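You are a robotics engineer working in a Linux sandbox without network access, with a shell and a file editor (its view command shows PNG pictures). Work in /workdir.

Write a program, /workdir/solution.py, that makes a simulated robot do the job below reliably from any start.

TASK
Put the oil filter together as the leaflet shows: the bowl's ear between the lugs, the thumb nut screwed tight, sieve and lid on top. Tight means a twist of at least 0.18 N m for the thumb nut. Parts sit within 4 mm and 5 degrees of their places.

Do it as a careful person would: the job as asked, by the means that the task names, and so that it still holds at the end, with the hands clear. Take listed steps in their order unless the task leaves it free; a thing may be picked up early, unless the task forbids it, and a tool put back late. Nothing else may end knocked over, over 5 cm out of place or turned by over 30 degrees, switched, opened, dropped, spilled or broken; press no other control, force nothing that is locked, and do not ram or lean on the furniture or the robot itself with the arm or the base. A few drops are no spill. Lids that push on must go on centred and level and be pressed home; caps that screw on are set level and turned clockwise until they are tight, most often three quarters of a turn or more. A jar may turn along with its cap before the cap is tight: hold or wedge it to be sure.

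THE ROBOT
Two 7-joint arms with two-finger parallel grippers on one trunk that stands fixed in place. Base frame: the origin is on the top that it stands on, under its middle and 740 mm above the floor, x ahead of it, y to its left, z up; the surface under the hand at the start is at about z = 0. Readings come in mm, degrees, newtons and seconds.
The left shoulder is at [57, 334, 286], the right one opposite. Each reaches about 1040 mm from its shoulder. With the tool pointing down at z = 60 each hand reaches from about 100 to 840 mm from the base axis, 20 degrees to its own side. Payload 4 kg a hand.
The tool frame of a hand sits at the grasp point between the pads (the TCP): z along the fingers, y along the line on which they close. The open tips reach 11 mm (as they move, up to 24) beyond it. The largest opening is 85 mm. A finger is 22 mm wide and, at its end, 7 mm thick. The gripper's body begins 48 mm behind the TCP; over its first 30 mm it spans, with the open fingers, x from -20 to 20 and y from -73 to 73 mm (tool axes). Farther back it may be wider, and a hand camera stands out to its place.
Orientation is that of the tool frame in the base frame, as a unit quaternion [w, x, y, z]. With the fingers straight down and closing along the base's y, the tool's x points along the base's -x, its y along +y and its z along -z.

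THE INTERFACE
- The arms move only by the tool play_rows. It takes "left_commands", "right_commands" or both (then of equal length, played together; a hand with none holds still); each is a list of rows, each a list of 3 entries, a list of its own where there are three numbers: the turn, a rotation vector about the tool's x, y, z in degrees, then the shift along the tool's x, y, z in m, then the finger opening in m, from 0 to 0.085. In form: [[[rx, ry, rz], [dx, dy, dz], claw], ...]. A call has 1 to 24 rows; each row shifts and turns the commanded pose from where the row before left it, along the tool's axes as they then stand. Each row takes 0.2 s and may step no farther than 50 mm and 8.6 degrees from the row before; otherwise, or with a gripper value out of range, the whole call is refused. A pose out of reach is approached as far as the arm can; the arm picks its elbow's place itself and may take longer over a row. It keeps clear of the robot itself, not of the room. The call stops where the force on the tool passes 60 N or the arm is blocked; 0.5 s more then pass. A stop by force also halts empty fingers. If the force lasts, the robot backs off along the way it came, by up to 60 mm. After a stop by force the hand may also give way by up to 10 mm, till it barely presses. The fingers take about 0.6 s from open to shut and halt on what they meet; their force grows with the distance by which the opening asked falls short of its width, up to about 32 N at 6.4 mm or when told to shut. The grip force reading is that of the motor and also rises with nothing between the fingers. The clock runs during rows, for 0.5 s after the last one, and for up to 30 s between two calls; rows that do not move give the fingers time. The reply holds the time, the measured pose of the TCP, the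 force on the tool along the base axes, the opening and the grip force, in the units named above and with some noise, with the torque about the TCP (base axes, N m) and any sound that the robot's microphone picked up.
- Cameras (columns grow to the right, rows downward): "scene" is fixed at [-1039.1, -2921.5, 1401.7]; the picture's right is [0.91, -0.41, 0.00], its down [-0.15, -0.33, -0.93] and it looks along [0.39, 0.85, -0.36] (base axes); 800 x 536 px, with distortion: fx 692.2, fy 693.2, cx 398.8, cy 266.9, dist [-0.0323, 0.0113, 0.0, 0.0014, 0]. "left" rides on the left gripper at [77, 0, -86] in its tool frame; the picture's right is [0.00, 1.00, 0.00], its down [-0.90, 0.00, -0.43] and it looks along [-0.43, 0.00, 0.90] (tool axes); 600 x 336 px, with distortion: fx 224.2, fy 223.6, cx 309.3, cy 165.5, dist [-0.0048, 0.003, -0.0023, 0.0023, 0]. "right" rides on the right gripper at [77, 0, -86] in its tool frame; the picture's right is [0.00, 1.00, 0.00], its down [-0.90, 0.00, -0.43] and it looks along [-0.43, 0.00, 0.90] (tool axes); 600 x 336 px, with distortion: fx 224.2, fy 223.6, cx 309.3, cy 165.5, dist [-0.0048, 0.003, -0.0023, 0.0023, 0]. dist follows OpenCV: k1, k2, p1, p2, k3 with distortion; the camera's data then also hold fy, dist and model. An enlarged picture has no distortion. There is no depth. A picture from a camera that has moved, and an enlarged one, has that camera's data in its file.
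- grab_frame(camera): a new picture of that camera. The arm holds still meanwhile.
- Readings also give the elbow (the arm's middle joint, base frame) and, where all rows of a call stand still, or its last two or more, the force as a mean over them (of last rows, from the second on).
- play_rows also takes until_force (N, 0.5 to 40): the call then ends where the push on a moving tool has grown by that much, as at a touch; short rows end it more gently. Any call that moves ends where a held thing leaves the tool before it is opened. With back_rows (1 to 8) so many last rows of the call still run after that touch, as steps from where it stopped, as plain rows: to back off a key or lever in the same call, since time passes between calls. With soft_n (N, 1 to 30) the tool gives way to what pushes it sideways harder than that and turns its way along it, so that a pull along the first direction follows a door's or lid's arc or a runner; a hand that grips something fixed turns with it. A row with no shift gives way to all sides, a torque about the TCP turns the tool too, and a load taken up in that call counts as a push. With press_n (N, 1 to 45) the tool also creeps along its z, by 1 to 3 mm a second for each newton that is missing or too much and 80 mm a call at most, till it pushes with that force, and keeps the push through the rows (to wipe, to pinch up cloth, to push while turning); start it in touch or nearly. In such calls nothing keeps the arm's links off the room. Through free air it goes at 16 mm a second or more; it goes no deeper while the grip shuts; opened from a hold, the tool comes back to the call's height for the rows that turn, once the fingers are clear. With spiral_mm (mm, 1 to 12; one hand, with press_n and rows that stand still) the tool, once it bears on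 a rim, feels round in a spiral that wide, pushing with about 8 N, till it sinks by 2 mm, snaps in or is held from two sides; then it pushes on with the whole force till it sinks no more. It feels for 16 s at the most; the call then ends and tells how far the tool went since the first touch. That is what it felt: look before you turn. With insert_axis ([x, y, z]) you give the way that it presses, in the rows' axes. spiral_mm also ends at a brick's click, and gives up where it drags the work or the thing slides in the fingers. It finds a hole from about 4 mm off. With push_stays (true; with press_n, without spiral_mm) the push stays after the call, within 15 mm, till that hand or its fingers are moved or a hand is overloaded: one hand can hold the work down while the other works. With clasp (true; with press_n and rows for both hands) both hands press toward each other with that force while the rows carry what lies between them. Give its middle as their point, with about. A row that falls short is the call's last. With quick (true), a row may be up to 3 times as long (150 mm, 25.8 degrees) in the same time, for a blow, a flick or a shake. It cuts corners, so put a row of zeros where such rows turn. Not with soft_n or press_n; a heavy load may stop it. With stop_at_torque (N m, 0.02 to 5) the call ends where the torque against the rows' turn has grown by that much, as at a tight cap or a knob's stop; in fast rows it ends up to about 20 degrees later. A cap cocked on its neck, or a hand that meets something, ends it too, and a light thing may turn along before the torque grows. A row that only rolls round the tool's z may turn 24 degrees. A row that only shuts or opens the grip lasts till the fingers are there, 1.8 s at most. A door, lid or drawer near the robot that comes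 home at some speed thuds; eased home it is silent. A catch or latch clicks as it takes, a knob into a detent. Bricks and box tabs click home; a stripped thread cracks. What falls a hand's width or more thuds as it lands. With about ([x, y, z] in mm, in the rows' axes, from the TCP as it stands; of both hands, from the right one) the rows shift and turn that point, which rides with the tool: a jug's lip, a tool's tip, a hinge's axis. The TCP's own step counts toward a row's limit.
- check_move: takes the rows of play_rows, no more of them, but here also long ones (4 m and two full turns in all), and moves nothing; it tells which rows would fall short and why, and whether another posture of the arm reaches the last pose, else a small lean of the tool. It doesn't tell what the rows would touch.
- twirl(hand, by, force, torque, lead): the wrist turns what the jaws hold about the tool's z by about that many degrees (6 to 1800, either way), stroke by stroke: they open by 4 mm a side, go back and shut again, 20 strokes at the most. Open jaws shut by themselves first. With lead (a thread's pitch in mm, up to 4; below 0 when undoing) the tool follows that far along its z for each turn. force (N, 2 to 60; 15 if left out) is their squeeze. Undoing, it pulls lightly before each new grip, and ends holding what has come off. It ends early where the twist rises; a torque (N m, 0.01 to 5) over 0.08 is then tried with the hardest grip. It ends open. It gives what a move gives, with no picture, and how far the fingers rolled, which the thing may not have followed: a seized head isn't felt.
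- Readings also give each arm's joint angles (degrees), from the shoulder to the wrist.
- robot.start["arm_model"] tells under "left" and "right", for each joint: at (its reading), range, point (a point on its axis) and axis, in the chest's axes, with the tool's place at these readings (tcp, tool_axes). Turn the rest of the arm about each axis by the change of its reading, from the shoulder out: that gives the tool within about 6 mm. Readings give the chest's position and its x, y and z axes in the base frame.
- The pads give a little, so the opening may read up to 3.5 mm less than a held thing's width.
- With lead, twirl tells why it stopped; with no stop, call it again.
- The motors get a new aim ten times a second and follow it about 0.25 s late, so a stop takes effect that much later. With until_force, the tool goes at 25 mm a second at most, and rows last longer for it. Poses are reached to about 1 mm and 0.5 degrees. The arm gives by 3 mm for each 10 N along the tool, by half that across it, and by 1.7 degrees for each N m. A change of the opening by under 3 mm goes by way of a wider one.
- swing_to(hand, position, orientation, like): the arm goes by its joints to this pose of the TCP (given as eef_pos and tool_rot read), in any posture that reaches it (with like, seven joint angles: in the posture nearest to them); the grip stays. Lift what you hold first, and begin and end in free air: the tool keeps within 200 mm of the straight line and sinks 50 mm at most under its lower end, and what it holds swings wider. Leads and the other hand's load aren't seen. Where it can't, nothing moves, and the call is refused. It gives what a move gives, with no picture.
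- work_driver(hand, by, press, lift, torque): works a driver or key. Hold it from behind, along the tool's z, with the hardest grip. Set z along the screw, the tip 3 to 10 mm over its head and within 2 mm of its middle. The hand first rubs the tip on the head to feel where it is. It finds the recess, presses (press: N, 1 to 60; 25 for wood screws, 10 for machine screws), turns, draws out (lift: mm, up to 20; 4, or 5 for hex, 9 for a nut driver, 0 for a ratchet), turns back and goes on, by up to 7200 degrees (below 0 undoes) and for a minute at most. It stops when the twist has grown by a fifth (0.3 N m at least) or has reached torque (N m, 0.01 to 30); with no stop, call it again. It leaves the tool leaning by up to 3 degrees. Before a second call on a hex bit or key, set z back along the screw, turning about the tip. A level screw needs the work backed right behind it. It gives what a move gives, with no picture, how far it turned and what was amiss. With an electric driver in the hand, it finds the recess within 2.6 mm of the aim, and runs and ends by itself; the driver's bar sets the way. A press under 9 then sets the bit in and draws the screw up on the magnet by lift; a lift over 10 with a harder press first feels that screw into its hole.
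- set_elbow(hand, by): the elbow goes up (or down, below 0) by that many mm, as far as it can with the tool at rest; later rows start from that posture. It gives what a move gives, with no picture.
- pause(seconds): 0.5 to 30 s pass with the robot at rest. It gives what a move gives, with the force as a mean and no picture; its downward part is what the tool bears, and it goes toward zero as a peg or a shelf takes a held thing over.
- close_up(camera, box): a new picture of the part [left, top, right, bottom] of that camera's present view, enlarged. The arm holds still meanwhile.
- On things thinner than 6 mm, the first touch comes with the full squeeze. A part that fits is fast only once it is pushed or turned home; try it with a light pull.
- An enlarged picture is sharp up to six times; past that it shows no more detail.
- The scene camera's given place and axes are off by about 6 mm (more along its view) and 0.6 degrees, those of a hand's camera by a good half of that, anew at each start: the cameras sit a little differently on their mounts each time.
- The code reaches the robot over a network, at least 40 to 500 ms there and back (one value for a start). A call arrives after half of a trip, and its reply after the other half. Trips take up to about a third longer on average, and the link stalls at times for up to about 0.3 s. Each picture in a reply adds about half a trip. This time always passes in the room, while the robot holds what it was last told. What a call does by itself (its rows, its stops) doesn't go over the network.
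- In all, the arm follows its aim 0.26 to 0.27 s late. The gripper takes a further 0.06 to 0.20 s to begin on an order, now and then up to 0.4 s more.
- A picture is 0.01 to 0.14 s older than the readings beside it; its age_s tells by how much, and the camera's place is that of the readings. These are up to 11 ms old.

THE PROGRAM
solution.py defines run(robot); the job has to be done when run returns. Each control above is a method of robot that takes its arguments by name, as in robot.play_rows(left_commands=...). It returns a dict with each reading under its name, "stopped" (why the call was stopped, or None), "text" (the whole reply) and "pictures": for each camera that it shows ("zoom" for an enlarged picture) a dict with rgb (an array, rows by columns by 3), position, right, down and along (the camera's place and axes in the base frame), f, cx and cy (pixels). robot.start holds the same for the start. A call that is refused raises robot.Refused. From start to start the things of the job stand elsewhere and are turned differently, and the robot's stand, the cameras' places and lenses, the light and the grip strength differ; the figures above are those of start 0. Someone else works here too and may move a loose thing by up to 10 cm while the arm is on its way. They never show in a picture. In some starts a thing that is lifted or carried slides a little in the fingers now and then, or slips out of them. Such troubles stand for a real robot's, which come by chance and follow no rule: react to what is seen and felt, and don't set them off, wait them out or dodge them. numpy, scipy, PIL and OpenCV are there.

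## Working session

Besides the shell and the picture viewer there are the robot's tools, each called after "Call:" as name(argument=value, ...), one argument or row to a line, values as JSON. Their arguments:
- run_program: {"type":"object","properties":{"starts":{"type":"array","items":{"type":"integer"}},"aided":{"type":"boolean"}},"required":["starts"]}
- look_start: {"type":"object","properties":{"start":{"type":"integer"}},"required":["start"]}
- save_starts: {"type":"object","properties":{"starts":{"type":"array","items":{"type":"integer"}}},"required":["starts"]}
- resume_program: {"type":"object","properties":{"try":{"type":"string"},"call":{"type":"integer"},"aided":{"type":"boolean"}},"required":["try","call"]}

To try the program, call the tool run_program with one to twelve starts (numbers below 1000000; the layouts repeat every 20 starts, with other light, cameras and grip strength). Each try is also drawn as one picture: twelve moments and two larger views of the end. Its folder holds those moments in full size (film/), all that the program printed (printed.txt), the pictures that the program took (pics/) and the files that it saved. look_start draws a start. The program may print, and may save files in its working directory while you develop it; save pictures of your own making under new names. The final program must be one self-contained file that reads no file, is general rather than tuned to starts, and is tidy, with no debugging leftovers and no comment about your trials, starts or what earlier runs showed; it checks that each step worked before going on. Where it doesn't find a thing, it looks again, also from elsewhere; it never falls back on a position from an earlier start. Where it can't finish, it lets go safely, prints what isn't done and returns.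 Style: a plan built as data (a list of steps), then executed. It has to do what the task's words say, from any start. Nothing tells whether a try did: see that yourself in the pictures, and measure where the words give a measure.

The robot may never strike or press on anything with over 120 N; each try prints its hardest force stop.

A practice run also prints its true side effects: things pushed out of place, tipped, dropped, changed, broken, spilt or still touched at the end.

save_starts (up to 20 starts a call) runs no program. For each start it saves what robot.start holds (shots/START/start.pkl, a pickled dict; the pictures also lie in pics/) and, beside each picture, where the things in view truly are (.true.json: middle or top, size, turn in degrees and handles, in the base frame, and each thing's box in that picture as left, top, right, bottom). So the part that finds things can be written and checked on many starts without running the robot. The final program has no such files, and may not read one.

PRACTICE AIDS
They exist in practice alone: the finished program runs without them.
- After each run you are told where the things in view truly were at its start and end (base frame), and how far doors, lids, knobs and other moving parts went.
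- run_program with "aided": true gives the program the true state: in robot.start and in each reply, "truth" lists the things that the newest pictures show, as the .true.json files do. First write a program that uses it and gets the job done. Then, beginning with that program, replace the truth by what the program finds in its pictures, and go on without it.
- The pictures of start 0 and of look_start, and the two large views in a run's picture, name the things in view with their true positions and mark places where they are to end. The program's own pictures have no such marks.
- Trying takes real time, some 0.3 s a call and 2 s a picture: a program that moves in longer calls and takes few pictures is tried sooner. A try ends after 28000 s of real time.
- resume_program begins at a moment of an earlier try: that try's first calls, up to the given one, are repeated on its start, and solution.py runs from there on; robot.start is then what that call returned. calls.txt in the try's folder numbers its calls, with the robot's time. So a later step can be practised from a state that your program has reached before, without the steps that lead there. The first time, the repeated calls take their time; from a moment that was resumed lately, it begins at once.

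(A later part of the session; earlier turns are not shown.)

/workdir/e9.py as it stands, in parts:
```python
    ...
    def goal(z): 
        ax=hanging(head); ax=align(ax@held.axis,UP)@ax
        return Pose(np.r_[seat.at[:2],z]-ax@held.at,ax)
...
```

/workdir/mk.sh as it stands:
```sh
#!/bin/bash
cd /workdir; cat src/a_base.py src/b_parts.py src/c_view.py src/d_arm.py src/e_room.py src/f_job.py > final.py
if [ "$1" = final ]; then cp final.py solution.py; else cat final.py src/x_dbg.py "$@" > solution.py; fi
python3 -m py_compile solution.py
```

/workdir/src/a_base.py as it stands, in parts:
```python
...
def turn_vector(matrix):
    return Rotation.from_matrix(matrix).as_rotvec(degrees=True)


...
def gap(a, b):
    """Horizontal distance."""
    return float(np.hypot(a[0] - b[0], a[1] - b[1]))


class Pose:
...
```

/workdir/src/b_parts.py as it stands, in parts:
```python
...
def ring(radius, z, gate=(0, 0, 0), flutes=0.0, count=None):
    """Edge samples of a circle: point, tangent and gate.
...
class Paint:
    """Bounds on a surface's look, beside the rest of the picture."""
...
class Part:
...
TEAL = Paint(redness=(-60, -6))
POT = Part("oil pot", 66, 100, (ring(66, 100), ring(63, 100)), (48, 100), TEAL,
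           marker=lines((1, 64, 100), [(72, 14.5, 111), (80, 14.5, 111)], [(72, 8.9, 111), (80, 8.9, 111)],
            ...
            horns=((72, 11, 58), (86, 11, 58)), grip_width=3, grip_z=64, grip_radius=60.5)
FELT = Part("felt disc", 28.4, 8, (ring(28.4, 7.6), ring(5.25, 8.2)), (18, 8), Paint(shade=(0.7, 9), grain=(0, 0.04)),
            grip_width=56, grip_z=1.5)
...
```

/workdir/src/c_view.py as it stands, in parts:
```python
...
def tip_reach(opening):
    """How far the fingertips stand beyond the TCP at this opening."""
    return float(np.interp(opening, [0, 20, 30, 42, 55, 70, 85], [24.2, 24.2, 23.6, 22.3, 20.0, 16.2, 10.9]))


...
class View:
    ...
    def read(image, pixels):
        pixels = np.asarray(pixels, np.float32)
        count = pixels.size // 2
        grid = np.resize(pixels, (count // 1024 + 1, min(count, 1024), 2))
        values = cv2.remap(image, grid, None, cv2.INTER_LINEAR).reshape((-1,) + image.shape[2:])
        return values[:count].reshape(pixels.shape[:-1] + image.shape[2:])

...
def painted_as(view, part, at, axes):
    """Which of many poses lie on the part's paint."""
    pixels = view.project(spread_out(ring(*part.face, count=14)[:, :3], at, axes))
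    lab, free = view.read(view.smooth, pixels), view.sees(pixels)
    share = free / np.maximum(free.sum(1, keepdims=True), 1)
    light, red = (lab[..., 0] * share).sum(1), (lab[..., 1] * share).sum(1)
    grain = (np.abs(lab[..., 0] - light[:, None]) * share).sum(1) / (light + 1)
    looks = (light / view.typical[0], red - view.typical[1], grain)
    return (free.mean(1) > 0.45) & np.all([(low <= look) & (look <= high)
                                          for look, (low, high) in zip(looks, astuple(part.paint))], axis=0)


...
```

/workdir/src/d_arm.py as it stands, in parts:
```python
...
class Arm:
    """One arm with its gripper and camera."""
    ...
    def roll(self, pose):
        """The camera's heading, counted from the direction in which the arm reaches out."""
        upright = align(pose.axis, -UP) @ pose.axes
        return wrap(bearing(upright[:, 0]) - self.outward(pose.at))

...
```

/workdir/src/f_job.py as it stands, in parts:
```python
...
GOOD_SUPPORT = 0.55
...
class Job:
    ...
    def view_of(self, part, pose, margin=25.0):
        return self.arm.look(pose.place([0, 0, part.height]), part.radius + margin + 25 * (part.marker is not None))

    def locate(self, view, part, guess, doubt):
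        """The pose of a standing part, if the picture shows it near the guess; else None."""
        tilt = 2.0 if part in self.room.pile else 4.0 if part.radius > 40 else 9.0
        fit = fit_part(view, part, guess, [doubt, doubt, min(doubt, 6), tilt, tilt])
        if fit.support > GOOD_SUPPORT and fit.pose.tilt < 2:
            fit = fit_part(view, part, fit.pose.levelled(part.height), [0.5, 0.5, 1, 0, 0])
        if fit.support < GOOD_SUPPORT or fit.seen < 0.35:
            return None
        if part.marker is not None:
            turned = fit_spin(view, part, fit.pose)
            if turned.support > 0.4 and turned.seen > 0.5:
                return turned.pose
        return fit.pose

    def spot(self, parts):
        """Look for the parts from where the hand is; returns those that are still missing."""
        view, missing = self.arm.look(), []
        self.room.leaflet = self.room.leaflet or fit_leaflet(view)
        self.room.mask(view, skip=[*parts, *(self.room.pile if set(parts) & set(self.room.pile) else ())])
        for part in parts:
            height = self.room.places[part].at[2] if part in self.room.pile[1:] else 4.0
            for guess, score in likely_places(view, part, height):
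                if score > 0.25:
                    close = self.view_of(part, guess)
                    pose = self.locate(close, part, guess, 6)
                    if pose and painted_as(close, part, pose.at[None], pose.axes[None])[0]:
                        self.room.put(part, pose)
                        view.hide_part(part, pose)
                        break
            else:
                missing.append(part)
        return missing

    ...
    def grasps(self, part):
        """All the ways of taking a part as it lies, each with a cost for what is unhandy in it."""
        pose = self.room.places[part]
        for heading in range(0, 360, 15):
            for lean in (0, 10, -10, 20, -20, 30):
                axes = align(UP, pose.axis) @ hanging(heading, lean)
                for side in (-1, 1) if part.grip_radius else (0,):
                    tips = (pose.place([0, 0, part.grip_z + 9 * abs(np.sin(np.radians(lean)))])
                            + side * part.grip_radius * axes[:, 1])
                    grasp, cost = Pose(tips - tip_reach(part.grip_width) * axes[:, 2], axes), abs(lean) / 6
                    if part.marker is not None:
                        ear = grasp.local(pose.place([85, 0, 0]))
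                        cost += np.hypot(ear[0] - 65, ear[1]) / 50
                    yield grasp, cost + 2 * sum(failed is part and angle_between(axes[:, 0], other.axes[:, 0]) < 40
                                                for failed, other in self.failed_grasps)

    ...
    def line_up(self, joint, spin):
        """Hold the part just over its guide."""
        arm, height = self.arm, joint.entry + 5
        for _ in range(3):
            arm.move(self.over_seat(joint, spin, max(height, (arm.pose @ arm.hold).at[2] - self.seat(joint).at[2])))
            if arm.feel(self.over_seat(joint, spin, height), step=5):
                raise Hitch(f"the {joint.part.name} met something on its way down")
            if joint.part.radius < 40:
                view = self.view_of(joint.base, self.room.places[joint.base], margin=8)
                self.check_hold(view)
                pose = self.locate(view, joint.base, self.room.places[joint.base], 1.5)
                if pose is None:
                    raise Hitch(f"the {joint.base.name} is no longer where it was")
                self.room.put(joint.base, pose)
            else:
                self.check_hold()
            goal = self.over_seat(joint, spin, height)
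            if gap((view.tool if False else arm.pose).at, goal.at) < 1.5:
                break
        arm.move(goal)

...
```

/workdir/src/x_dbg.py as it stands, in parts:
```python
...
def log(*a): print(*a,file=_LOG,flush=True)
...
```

View /workdir/v/a.png

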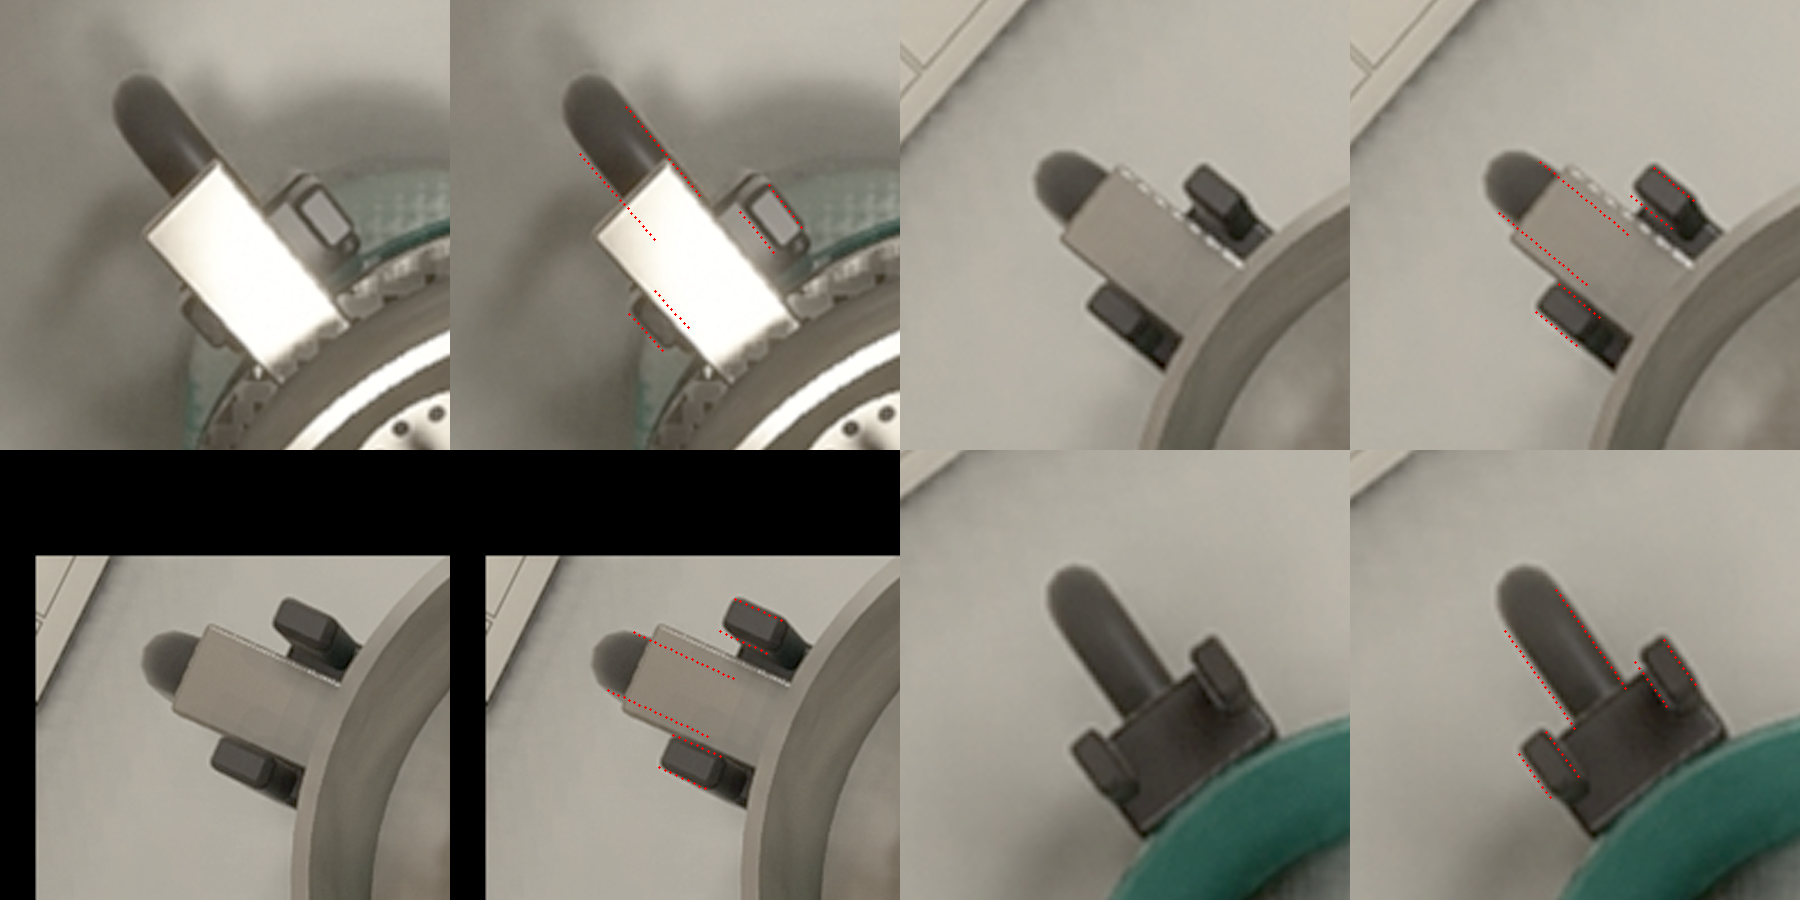

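```bash
cd /workdir; python3 - <<'E'
import re
def sub(f,a,b,n=1):
    s=open(f).read(); assert a in s,(f,a); open(f,'w').write(s.replace(a,b))
sub('src/b_parts.py','''POT = Part("oil pot", 66, 100, (ring(66, 100), ring(63, 100)), (48, 100), TEAL,''','''POT = Part("oil pot", 66, 100, (ring(65.8, 99.4), ring(63.2, 99.9), ring(63, 4, (-1, 62.5, 100), count=32)),
           (48, 100), TEAL,''')
sub('src/b_parts.py',"(18, 8), Paint(shade=(0.7, 9), grain=(0, 0.04))","(23, 8), Paint(shade=(0.7, 9), grain=(0, 0.08))")
sub('src/c_view.py',"grain = (np.abs(lab[..., 0] - light[:, None]) * share).sum(1) / (light + 1)","grain = (np.abs(lab[..., 0] - np.roll(lab[..., 0], 1, 1)) * share * np.roll(free, 1, 1)).sum(1) / (light + 1)")
sub('src/f_job.py','''        if fit.support < GOOD_SUPPORT or fit.seen < 0.35:
            return None
''','''        if (fit.support < GOOD_SUPPORT or fit.seen < 0.35
                or not painted_as(view, part, fit.pose.at[None], fit.pose.axes[None])[0]):
            return None
''')
sub('src/f_job.py',"fit.pose.tilt < 2:","fit.pose.tilt < 2.5:")
sub('src/f_job.py','''                    close = self.view_of(part, guess)
                    pose = self.locate(close, part, guess, 6)
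                    if pose and painted_as(close, part, pose.at[None], pose.axes[None])[0]:
''','''                    pose = self.locate(self.view_of(part, guess), part, guess, 6)
                    if pose:
''')
sub('src/f_job.py','''                    grasp, cost = Pose(tips - tip_reach(part.grip_width) * axes[:, 2], axes), abs(lean) / 6
''','''                    grasp = Pose(tips - tip_reach(part.grip_width) * axes[:, 2], axes)
                    cost = abs(lean) / 6 + 30 * abs(axes[2, 1])  # closing uphill would topple a part that leans
''')
sub('src/f_job.py',"if gap((view.tool if False else arm.pose).at, goal.at) < 1.5:","if gap(arm.pose.at, goal.at) < 1.5:")
open('src/x_dbg.py','a').write('''
_follow=Arm.follow
def follow(self,goals,step=35.0,**o):
    r=_follow(self,goals,step,**o); m=self.pose.at-goals[-1].at
    if not r: log('        miss',m.round(1),turn_vector(self.pose.axes@goals[-1].axes.T).round(1))
    return r
Arm.follow=follow
''')
E
cat > sub.py <<'E'
def sub(f,a,b):
    f='/workdir/src/'+f; s=open(f).read(); assert s.count(a)==1,(f,s.count(a),a); open(f,'w').write(s.replace(a,b))
def between(f,a,b,new):
    f='/workdir/src/'+f; s=open(f).read(); i=s.index(a); j=s.index(b,i) if b else len(s); open(f,'w').write(s[:i]+new+s[j:])
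E
./mk.sh
```

```text
(no output)
```

Call:
run_program(
  starts=[21],
  aided=true,
)

```text
start 21: the program ran to its end; ended at 405 s after 188 calls; force stops 0; side effects: none; picture: runs/017_start21/film.png
truly, at the start (base frame, mm): oil pot middle [374.0, 230.0, 56.0], turned 2.0 degrees; strainer bowl middle [279.0, 484.0, 49.0], turned 42.0 degrees; felt disc middle [188.0, -111.0, 9.0], turned -123.0 degrees; charcoal cartridge middle [434.0, -233.0, 11.0], turned -123.0 degrees; pressure plate middle [312.0, -219.0, 7.0], turned 85.0 degrees; crumb sieve middle [432.0, 504.0, 21.0], turned -80.0 degrees; oil pot lid middle [345.0, 24.0, 27.0], turned -90.0 degrees; thumb nut middle [514.0, -34.0, 17.0], turned -116.0 degrees; oil filter leaflet middle [630.0, 234.0, 133.0], turned -90.0 degrees; beige prep board middle [365.0, -31.0, 7.0], turned -90.0 degrees; grey prep board middle [345.0, 489.0, 4.0], turned -80.0 degrees
truly, at the end (base frame, mm): oil pot middle [374.0, 230.0, 56.0], turned 2.0 degrees; strainer bowl middle [375.0, 230.0, 85.0], turned 3.0 degrees; felt disc middle [362.0, 230.0, 52.0], turned -61.0 degrees; charcoal cartridge middle [450.0, -324.0, 11.0], turned -75.0 degrees; pressure plate middle [312.0, -219.0, 7.0], turned 85.0 degrees; crumb sieve middle [432.0, 504.0, 21.0], turned -80.0 degrees; oil pot lid middle [345.0, 24.0, 27.0], turned -90.0 degrees; thumb nut middle [514.0, -34.0, 17.0], turned -116.0 degrees; grey prep board middle [345.0, 489.0, 4.0], turned -80.0 degrees
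[329] put the cartridge on the stud: the charcoal cartridge won't go on
[358] put the cartridge on the stud: the charcoal cartridge is no longer where it was
[370] put the cartridge on the stud: no hand can get at the charcoal cartridge
[379] put the cartridge on the stud: no hand can get at the charcoal cartridge
[387] put the cartridge on the stud: no hand can get at the charcoal cartridge
[395] put the cartridge on the stud: no hand can get at the charcoal cartridge
[405] Not done: put the cartridge on the stud; put the pressure plate on the stud; start the thumb nut on the stud; screw the thumb nut tight; set the sieve on the bowl; put the lid on; take the hands clear
```

```bash
cd /workdir; cat > lg.sh <<'E'
#!/bin/bash
# lg.sh RUN 'from-pattern' N [occurrence]
f=$(ls -d /workdir/runs/$1*| head -1)/log.txt
n=$(grep -n -- "$2" $f | sed -n "${4:-1}p" | cut -d: -f1)
tail -n +$n $f | head -n $3 | sed -e "s/{'until_force': 5.0}/UF/; s/stopped in row/row/; s/ ttilt/ tt/; s/charcoal //; s/strainer //; s/pressure //; s/  */ /g" | cut -c1-150
E
chmod +x lg.sh; ./lg.sh 017 'place felt' 125
```

```text
place felt disc
sight_base felt disc 
 #96 l play 20 t=217.7 [363.7 229.1 168.6] roll 81 lean 2.0 w 56.8 F [0.2 0.3 0. ] T [-0.02 0. -0.04] 
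 miss [0.5 0.9 1.5] [ 0.3 -0.1 -0. ]
 #97 l close_up
 fit felt disc [363.33 229.48 148.8 ] tilt 0.3 spin 62.58 sup 0.95 seen 0.80 err [ 0.3 -0.5 -1.2] tt 0 tyaw -60.0
 #98 l close_up
 fit bowl [362.5 229.04 42.96] tilt 0.4 spin 2.51 sup 0.88 seen 0.57 err [ 0.9 -0.5 -1. ] tt 0 tyaw 3.0
 fit bowl [362.36 228.54 42.78] tilt 0.0 spin 2.51 sup 0.87 seen 0.59 err [ 0.8 -0.8 -1.2] tt 0 tyaw 3.0
 spin bowl 1.89 sup 0.40 seen 1.00
line_up felt disc 
 #99 l play 1 t=221.8 [361.7 227.2 169.8] roll 81 lean 2.1 w 56.8 F [-0.3 0.1 0.6] T [ 0. 0.01 -0.06] 
 miss [-0.8 -0.7 0.8] [-0.3 0.5 0. ]
 #100 l play 9 UF t=224.3 [363.3 227.9 127.3] roll 81 lean 2.0 w 56.8 F [-0.9 0.7 0.4] T [-0.01 -0.03 0. ] 
 miss [ 0.8 0. -0.5] [ 0.1 -0.2 -0. ]
 #101 l close_up
 fit felt disc [362.91 228.18 105.71] tilt 1.0 spin 62.54 sup 0.91 seen 0.80 err [-0. -1.8 -2.3] tt 0 tyaw -60.0
 fit bowl [362.21 228.43 42.9 ] tilt 0.2 spin 2.51 sup 0.83 seen 0.50 err [ 0.7 -1. -1.1] tt 0 tyaw 3.0
 fit bowl [362.23 228.22 42.86] tilt 0.0 spin 2.51 sup 0.81 seen 0.50 err [ 0.7 -1.1 -1.1] tt 0 tyaw 3.0
 spin bowl 2.13 sup 0.48 seen 0.98
 #102 l play 1 t=227.5 [363. 226.9 129.8] roll 81 lean 2.7 w 56.8 F [ 0.6 -0.4 0.2] T [-0.01 -0.02 0.01] 
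 miss [ 0.2 -1.1 0.5] [-0. -0.3 -0.1]
insert felt disc 
 #103 l play 16 UF t=231.3 [362.7 229. 104.6] roll 80 lean 2.9 w 56.8 F [-0.7 0.4 -0.7] T [ 0. 0. -0.04] 
 miss [-0.1 1. -1.7] [ 0.2 0.2 -0.1]
 -> insert True
 #104 l play 1 t=232.5 [362.9 229. 104.8] roll 80 lean 2.9 w 63.7 F [-0.5 -0.6 -0.3] T [0.04 0.01 0.05] 
 #105 l play 4 t=233.9 [361.4 229.6 149.4] roll 80 lean 2.8 w 63.7 F [0.5 0.1 0.4] T [ 0.02 0. -0.01] 
 miss [-1.5 0.6 -0.4] [-0.1 -0.1 -0. ]
sits felt disc
 #106 l play 1 t=235.1 [361.4 229.7 149.3] roll 80 lean 2.9 w 84.9 F [-0.4 0.3 0.5] T [-0.01 -0.01 -0.01] 
 #107 l play 6 t=237.0 [333.5 183.8 195.7] roll 85 lean 25.0 w 84.9 F [-0.3 0.7 -0.1] T [ 0.02 -0.02 0. ] 
 miss [ 0.6 -0.2 2.1] [-0.2 -0.2 0.3]
 #108 l close_up
 fit felt disc [363.05 230.41 44.2 ] tilt 2.2 spin 2.11 sup 0.79 seen 1.00 err [ 1. -0.7 -3.8] tt 0 tyaw -60.0
 fit felt disc [362.93 230.24 44.39] tilt 0.0 spin 2.13 sup 0.78 seen 1.00 err [ 0.9 -0.8 -3.6] tt 0 tyaw -60.0
 -> sits True
pick cartridge
plan_grasp cartridge
 -> right [ 434.77 -234.38 28.87] roll 1 lean 0 0.2s
 #109 l play 19 t=243.5 [231.5 599.9 380.8] roll 3 lean 0.3 w 84.9 F [ 0.1 -0.4 0.4] T [-0.01 0.01 -0.02] 
 miss [ 1.5 -0.1 0.8] [0.1 0.2 0.3]
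study cartridge
 #110 r play 16 t=247.4 [ 385.9 -247.2 153.9] roll 0 lean 14.8 w 85.2 F [-0.2 0.2 0.9] T [0.01 0.03 0.03] 
 miss [-0.4 -0.5 -2.3] [-0.3 0.1 0.1]
 #111 r close_up
 fit cartridge [ 435.8 -235.29 0.57] tilt 3.8 spin 0.06 sup 0.99 seen 0.59 err [ 1.2 -1.8 0.6] tt 0 tyaw -123.0
plan_grasp cartridge 
 -> right [ 434.29 -234.08 29.69] roll -59 lean 4 0.1s
 #112 r play 13 t=251.6 [ 435. -234.1 89.3] roll -60 lean 3.8 w 85.2 F [ 0.3 0.4 -0.9] T [0.05 0.01 0.03] 
 miss [ 0.7 -0.1 1.6] [-0.1 0. -0.2]
 #113 r close_up
 fit cartridge [ 434.51 -234.35 -0.48] tilt 0.0 spin -0.00 sup 0.85 seen 0.74 err [ 0.5 -1.3 -0.5] tt 0 tyaw -123.0
 fit cartridge [ 434.5 -234.35 -0.48] tilt 0.0 spin -0.00 sup 0.85 seen 0.74 err [ 0.5 -1.3 -0.5] tt 0 tyaw -123.0
 #114 r play 1 t=254.2 [ 434.8 -233.8 89.6] roll -60 lean 3.9 w 66.6 F [-0.5 -0.3 -1. ] T [0.01 0. 0.01] 
 #115 r play 2 t=255.2 [ 433.3 -233.9 52. ] roll -60 lean 3.9 w 66.1 F [-0.5 -0.6 0.5] T [-0.01 0.01 -0.02] 
 miss [-0.8 0.2 0.3] [-0. -0.1 -0.2]
 #116 r play 12 UF t=258.2 [ 432.9 -234.1 28.5] roll -59 lean 3.8 w 66.1 F [0.5 0.7 0.4] T [ 0.02 -0.01 0.01] 
 miss [-1.2 0. -0.2] [ 0. -0. 0.3]
 #117 r play 1 t=259.8 [ 433.1 -234. 28.9] roll -59 lean 3.4 w 53.7 F [0.3 0.1 0. ] T [-0.03 -0.03 0.03] 
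 #118 r play 3 t=261.0 [ 433.5 -234.2 48. ] roll -59 lean 3.3 w 53.7 F [-0.2 -0.7 -0.3] T [0.03 0. 0.02] 
 miss [ 0.4 -0.2 -0.9] [ 0. 0.1 -0. ]
 #119 r close_up
 fit cartridge [ 434.5 -235.05 18.86] tilt 0.3 spin -44.56 sup 0.82 seen 0.63 err [-0.5 -1. -0.1] tt 0 tyaw -122.0
place cartridge
sight_base cartridge 
 #120 r play 21 t=266.9 [362.2 228.9 176.6] roll -60 lean 3.4 w 53.7 F [ 0.4 0.1 -0.8] T [ 0.04 -0.04 0. ] 
 miss [1.4 0.7 0.7] [-0.3 -0.2 -0.3]
 #121 r close_up
 fit cartridge [364.28 229.52 147.59] tilt 0.5 spin 1.84 sup 0.81 seen 0.62 err [ 0.2 -1.4 -0.4] tt 0 tyaw -76.0
 #122 r close_up
 fit bowl [362.88 228.32 43.99] tilt 0.3 spin 2.13 sup 0.79 seen 0.51 err [ 1.1 -1. -0. ] tt 0 tyaw 3.0
 fit bowl [362.47 228.28 43.87] tilt 0.0 spin 2.13 sup 0.76 seen 0.51 err [ 1. -1. -0.1] tt 0 tyaw 3.0
 spin bowl 2.56 sup 0.69 seen 1.00
line_up cartridge 
 #123 r play 1 t=270.8 [361.6 228.7 175.6] roll -59 lean 3.0 w 53.7 F [ 0.2 0. -0.9] T [-0.01 -0.06 0.03] 
 miss [ 0.5 0.3 -0.4] [-0. 0.1 0.2]
 #124 r play 8 UF t=272.9 [360.4 228.5 137. ] roll -59 lean 3.3 w 53.7 F [-0.6 0.2 -0.8] T [-0.01 -0.02 0. ] 
 miss [-0.7 0.1 -0.8] [ 0.2 -0.1 -0.3]
 #125 r close_up
 fit cartridge [361.69 228.16 108.11] tilt 0.6 spin 2.35 sup 0.83 seen 0.62 err [ 0.7 -0.9 -0.9] tt 0 tyaw -75.0
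 fit bowl [362.89 228.47 43.8 ] tilt 0.3 spin 2.56 sup 0.85 seen 0.51 err [ 1.2 -0.8 -0.2] tt 0 tyaw 3.0
 fit bowl [362.55 228.43 43.69] tilt 0.0 spin 2.56 sup 0.85 seen 0.51 err [ 1. -0.9 -0.3] tt 0 tyaw 3.0
 spin bowl 2.92 sup 0.74 seen 1.00
 #126 r play 1 t=276.4 [361.3 228.5 138.5] roll -59 lean 3.4 w 53.7 F [ 0.5 0.4 -0.2] T [-0.01 -0.01 0.01] 
 miss [ 0.3 -0. 0.6] [-0.1 -0. -0.2]
insert cartridge 
 #127 r play 24 UF t=281.8 [360.6 228.6 102.6] roll -59 lean 3.4 w 53.7 F [ 0.7 -0.9 -0.3] T [ 0. 0. -0.03] 
 #128 r play 15 UF t=283.4 [361.2 228.7 99.3] roll -59 lean 3.4 w 53.7 F [0.2 0. 0.4] T [0.02 0.05 0.01] STOP row 5 (right hand): the force on the too
 -> insert False
 #129 r play 5 t=285.0 [361.3 228.2 143.4] roll -58 lean 3.4 w 53.7 F [-0.9 0. -0.4] T [0.01 0.05 0.03] 
 miss [ 0.3 -0.3 0.5] [ 0. -0. 0.4]
sight_base cartridge 
 #130 r play 3 t=286.2 [361.2 229.5 177. ] roll -59 lean 3.6 w 53.7 F [-0.4 -0.4 -0.7] T [ 0. -0.01 0. ] 
 miss [0.2 1. 0.1] [ 0. -0.1 -0.2]
 #131 r close_up
 fit cartridge [362.68 228.98 147.94] tilt 1.0 spin 2.87 sup 0.80 seen 0.62 err [ 0.5 -1. -1.1] tt 0 tyaw -75.0
 #132 r close_up
 fit bowl [362.71 228.31 43.87] tilt 0.3 spin 2.92 sup 0.81 seen 0.51 err [ 1. -1. -0.1] tt 0 tyaw 3.0
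 fit bowl [362.31 228.33 43.82] tilt 0.0 spin 2.92 sup 0.80 seen 0.51 err [ 0.8 -1. -0.2] tt 0 tyaw 3.0
 spin bowl 2.88 sup 0.66 seen 1.00
line_up cartridge 
 #133 r play 1 t=290.1 [360.7 228.2 175.9] roll -59 lean 2.3 w 53.7 F [ 0. -0.6 -1. ] T [ 0.02 -0.01 -0.02] 
 miss [-0.4 -0.3 -0.7] [-0.1 0.3 -0.1]
 #134 r play 8 UF t=292.3 [361.1 227.7 137.9] roll -59 lean 2.3 w 53.7 F [ 0.8 0. -0.8] T [-0.01 0.01 0.02] 
 miss [-0. -0.8 0.1] [-0.1 0.3 -0.1]
 #135 r close_up
 fit cartridge [362.15 227.82 109.26] tilt 1.0 spin 2.89 sup 0.86 seen 0.62 err [ 0.3 -1.1 -0.7] tt 1 tyaw -75.0
 fit bowl [362.66 228.35 44.01] tilt 0.3 spin 2.88 sup 0.83 seen 0.51 err [ 0.9 -1. 0. ] tt 0 tyaw 3.0
 fit bowl [362.29 228.27 43.89] tilt 0.0 spin 2.88 sup 0.81 seen 0.51 err [ 0.8 -1. -0.1] tt 0 tyaw 3.0
 spin bowl 2.88 sup 0.78 seen 1.00
 #136 r play 1 t=295.7 [361.3 227.5 138.5] roll -58 lean 3.6 w 53.7 F [ 0. -0.4 -0.9] T [ 0.01 -0.01 0. ] 
 miss [ 0.5 -0.8 0.5] [-0.1 -0.1 0.4]
insert cartridge 
 #137 r play 24 UF t=301.1 [362. 227.9 101.2] roll -59 lean 3.6 w 53.7 F [ 0.3 -0.4 0.3] T [-0.01 0.02 0.03] 
 #138 r play 15 UF t=302.7 [360.9 229. 99.7] roll -59 lean 3.6 w 53.7 F [-0.1 0.5 0.8] T [-0.04 0.05 0.05] STOP row 5 (right hand): the force on the t
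 -> insert False
 #139 r play 5 t=304.3 [360. 227.5 142.6] roll -59 lean 3.4 w 53.7 F [-0.1 0.8 -0.7] T [-0.01 0. -0.01] 
 miss [-0.8 -0.8 -0.4] [-0.2 -0. -0. ]
sight_base cartridge 
 #140 r play 4 t=305.7 [361.4 228.3 176.6] roll -59 lean 3.4 w 53.7 F [0.5 1.4 0.3] T [-0.02 -0.01 0.01] 
 miss [ 0.6 -0. -0.4] [-0.2 -0. -0. ]
 #141 r close_up
 fit cartridge [362.93 227.61 147.48] tilt 1.4 spin 2.87 sup 0.79 seen 0.62 err [-0.3 -1.3 -0.5] tt 0 tyaw -75.0
 #142 r close_up
```

```bash
cd /workdir && ls && wc -l src/*.py && cat mk.sh sub.py lg.sh && cat src/a_base.py src/b_parts.py
```

```text
__pycache__
dev.py
e1.py
e10.py
e2.py
e3.py
e4.py
e5.py
e6.py
e7.py
e8.py
e9.py
final.py
fv.py
geo.py
lg.sh
lib0.py
lib1.py
mk.sh
mont.py
mounts.pkl
pics
pv.py
runs
shots
solution.py
src
start0
sub.py
t_a.py
t_b.py
t_c.py
t_cal.py
t_col.py
t_d.py
t_e.py
t_f.py
t_fit.py
t_g.py
t_lf.py
t_lf2.py
t_m.py
t_m1.py
t_p.py
t_rz.py
t_rz2.py
t_rz3.py
t_step.py
tab.py
v
  110 src/a_base.py
   91 src/b_parts.py
  312 src/c_view.py
  190 src/d_arm.py
   78 src/e_room.py
  511 src/f_job.py
   59 src/x_dbg.py
 1351 total
#!/bin/bash
cd /workdir; cat src/a_base.py src/b_parts.py src/c_view.py src/d_arm.py src/e_room.py src/f_job.py > final.py
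if [ "$1" = final ]; then cp final.py solution.py; else cat final.py src/x_dbg.py "$@" > solution.py; fi
python3 -m py_compile solution.py
def sub(f,a,b):
    f='/workdir/src/'+f; s=open(f).read(); assert s.count(a)==1,(f,s.count(a),a); open(f,'w').write(s.replace(a,b))
def between(f,a,b,new):
    f='/workdir/src/'+f; s=open(f).read(); i=s.index(a); j=s.index(b,i) if b else len(s); open(f,'w').write(s[:i]+new+s[j:])
#!/bin/bash
# lg.sh RUN 'from-pattern' N [occurrence]
f=$(ls -d /workdir/runs/$1*| head -1)/log.txt
n=$(grep -n -- "$2" $f | sed -n "${4:-1}p" | cut -d: -f1)
tail -n +$n $f | head -n $3 | sed -e "s/{'until_force': 5.0}/UF/; s/stopped in row/row/; s/ ttilt/ tt/; s/charcoal //; s/strainer //; s/pressure //; s/  */ /g" | cut -c1-150
"""Assemble the oil filter as its leaflet shows.

Lengths are in mm, angles in degrees, forces in N, all in the base frame.
A part's own frame has its origin in the middle of its underside, z along its
axis and x toward its ear or handle.
"""
from contextlib import suppress
from dataclasses import astuple, dataclass

import cv2
import numpy as np
from scipy.spatial.transform import Rotation

# ------------------------------------------------------------------ geometry

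UP = np.array([0.0, 0.0, 1.0])


def turn(vector):
    """Rotation matrix of a rotation vector."""
    return cv2.Rodrigues(np.radians(np.asarray(vector, float)))[0]


def turn_vector(matrix):
    return Rotation.from_matrix(matrix).as_rotvec(degrees=True)


def unit(vector):
    return np.asarray(vector, float) / max(np.linalg.norm(vector), 1e-12)


def cross(a, b):
    return np.array([a[1] * b[2] - a[2] * b[1], a[2] * b[0] - a[0] * b[2], a[0] * b[1] - a[1] * b[0]])


def angle_between(a, b):
    return np.degrees(np.arctan2(np.linalg.norm(cross(a, b)), np.dot(a, b)))


def align(a, b):
    """The shortest rotation that takes direction a to direction b."""
    return turn(unit(cross(a, b)) * angle_between(a, b))


def level(degrees):
    """The horizontal direction with this bearing."""
    return np.array([np.cos(np.radians(degrees)), np.sin(np.radians(degrees)), 0.0])


def bearing(vector):
    return np.degrees(np.arctan2(vector[1], vector[0]))


def wrap(degrees):
    return (degrees + 180.0) % 360.0 - 180.0


def gap(a, b):
    """Horizontal distance."""
    return float(np.hypot(a[0] - b[0], a[1] - b[1]))


class Pose:
    def __init__(self, at, axes=None):
        self.at = np.array(at, float)
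        self.axes = np.eye(3) if axes is None else axes

    def __matmul__(self, other):
        return Pose(self.place(other.at), self.axes @ other.axes)

    def place(self, points):
        return np.asarray(points, float) @ self.axes.T + self.at

    def local(self, points):
        return (np.asarray(points, float) - self.at) @ self.axes

    def inverse(self):
        return Pose(-self.at @ self.axes, self.axes.T)

    def shifted(self, shift):
        return Pose(self.at + shift, self.axes)

    def raised(self, height):
        return self.shifted(UP * height)

    def spun(self, degrees):
        return Pose(self.at, self.axes @ turn([0, 0, degrees]))

    def levelled(self, height):
        """Set upright, about the point at this height on the axis."""
        return Pose(self.place([0, 0, height]) - UP * height, align(self.axis, UP) @ self.axes)

    @property
    def axis(self):
        return self.axes[:, 2]

    @property
    def tilt(self):
        return angle_between(self.axis, UP)

    @property
    def spin(self):
        return bearing(self.axes[:, 0])


def hanging(heading, lean=0.0):
    """Tool axes: fingers down, camera toward `heading`, the tips leant toward the camera's side."""
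    return turn([0, 0, heading]) @ np.diag([1.0, -1.0, -1.0]) @ turn([0, lean, 0])


# --------------------------------------------------------------------- parts

def ring(radius, z, gate=(0, 0, 0), flutes=0.0, count=None):
    """Edge samples of a circle: point, tangent and gate.

    A gate (side, radius, z) hides a sample unless its line of sight passes
    inside (side -1) or outside (side 1) that circle.
    """
    count = count or int(np.clip(2 * radius, 24, 96))
    angle = np.linspace(0, 2 * np.pi, count, endpoint=False)
    reach = radius + flutes * np.cos(12 * angle)
    points = np.stack([reach * np.cos(angle), reach * np.sin(angle), np.full(count, z)], 1)
    along = np.roll(points, -1, 0) - np.roll(points, 1, 0)
    return np.hstack([points, along / np.linalg.norm(along, axis=1)[:, None], np.tile(gate, (count, 1))])


def holes(count, distance, radius, z, gate):
    """Edge samples of a circle of holes."""
    hole = ring(radius, z, gate, count=6)
    return np.vstack([hole + np.r_[distance * level(360 * k / count), np.zeros(6)] for k in range(count)])


def lines(gate, *segments, step=1.0):
    """Edge samples of straight segments and of their mirror images in y."""
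    rows = []
    for start, end in np.array(segments, float):
        count = int(np.linalg.norm(end - start) / step) + 1
        for mirror in ([1, 1, 1], [1, -1, 1]):
            rows.append(np.hstack([np.linspace(start, end, count) * mirror,
                                   np.tile(unit(end - start) * mirror, (count, 1)), np.tile(gate, (count, 1))]))
    return np.vstack(rows)


@dataclass(frozen=True)
class Paint:
    """Bounds on a surface's look, beside the rest of the picture."""
    shade: tuple = (0, 9)
    redness: tuple = (-6, 6)
    grain: tuple = (0, 9)


@dataclass(frozen=True, eq=False)
class Part:
    name: str
    radius: float
    height: float
    edges: tuple              # what shows from above, the outline first
    face: tuple               # radius and height at which the paint shows
    paint: Paint = Paint()
    period: float = 0.0       # the turn after which the edges repeat; 0 if they are all round
    marker: object = None     # edges of the ear or handle, which tell how it is turned
    horns: tuple = ()         # what stands out along x: (x, radius, top)
    grip_width: float = 0.0   # what the fingers close on
    grip_z: float = 0.0       # height of the fingertips over the underside
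    grip_radius: float = 0.0  # above 0: held by its wall, this far from the axis


TEAL = Paint(redness=(-60, -6))
POT = Part("oil pot", 66, 100, (ring(65.8, 99.4), ring(63.2, 99.9), ring(63, 4, (-1, 62.5, 100), count=32)),
           (48, 100), TEAL,
           marker=lines((1, 64, 100), [(72, 14.5, 111), (80, 14.5, 111)], [(72, 8.9, 111), (80, 8.9, 111)],
                        [(84, 5.5, 90), (103, 5.5, 90)]),
           horns=((74, 17, 112), (100, 14, 97), (-79, 14, 105)))
BOWL = Part("strainer bowl", 66, 82,
            (ring(61.9, 82), ring(59, 82), ring(59, 47.5, (-1, 58, 82)), ring(30, 30, (-1, 58, 82))), (48, 82),
            marker=lines((1, 63, 82), [(68, 8, 57), (93, 8, 57)], [(94, 1, 57), (94, 7, 57)]),
            horns=((72, 11, 58), (86, 11, 58)), grip_width=3, grip_z=64, grip_radius=60.5)
FELT = Part("felt disc", 28.4, 8, (ring(28.4, 7.6), ring(5.25, 8.2)), (23, 8), Paint(shade=(0.7, 9), grain=(0, 0.08)),
            grip_width=56, grip_z=1.5)
CARTRIDGE = Part("charcoal cartridge", 27.5, 22,
                 (ring(27.4, 21.9), ring(5.25, 22.2), ring(27.4, 0.8, (1, 28.5, 22))), (18, 22), Paint(shade=(0, 0.6)),
                 grip_width=54, grip_z=9)
PLATE = Part("pressure plate", 28.3, 13,
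             (ring(28.3, 1.6, (1, 11, 13)), ring(4.75, 12.7), ring(9.8, 12.7), holes(16, 23, 2.15, 2, (1, 11, 13))),
             (23, 2), Paint(shade=(0.35, 9), grain=(0.02, 9)), period=22.5, grip_width=20, grip_z=3.5)
NUT = Part("thumb nut", 16, 18, (ring(15.25, 18.2, flutes=0.72, count=72), ring(4.25, 18.2)), (10, 18),
           Paint(redness=(14, 99)), period=30, grip_width=31, grip_z=4)
SIEVE = Part("crumb sieve", 63.5, 26,
             (ring(54.8, 26), ring(63.45, 14.5, (1, 58.5, 26)), ring(57.5, 26), ring(54.9, 2.2, (-1, 54, 26))),
             (35, 26), grip_width=3, grip_z=15.5, grip_radius=56.2)
LID = Part("oil pot lid", 60, 37, (ring(60, 9, (1, 15, 36)), ring(13.4, 35.8)), (42, 15), TEAL,
           grip_width=27, grip_z=24)
PARTS = (LID, POT, BOWL, SIEVE, NUT, CARTRIDGE, FELT, PLATE)  # the plainest to see first

# The leaflet leans back on its stand. Its frame lies at the middle of its foot, with x toward its back.
LEAFLET_HALF_WIDTH, LEAFLET_DEPTH, LEAFLET_HEIGHT, LEAFLET_SLOPE = 210.0, 196.0, 265.0, np.sqrt(3)
LEAFLET_EDGES = lines((0, 0, 0), [(4, 0, 6.5), (4, 210, 6.5)], [(4, 210, 6.5), (130, 210, 225)],
                      [(51, 0, 88), (51, 200, 88)], [(95, 0, 164), (95, 200, 164)], [(8, 0, 13), (130, 0, 225)],
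                      [(51, 100.5, 88), (130, 100.5, 225)], step=10)
```

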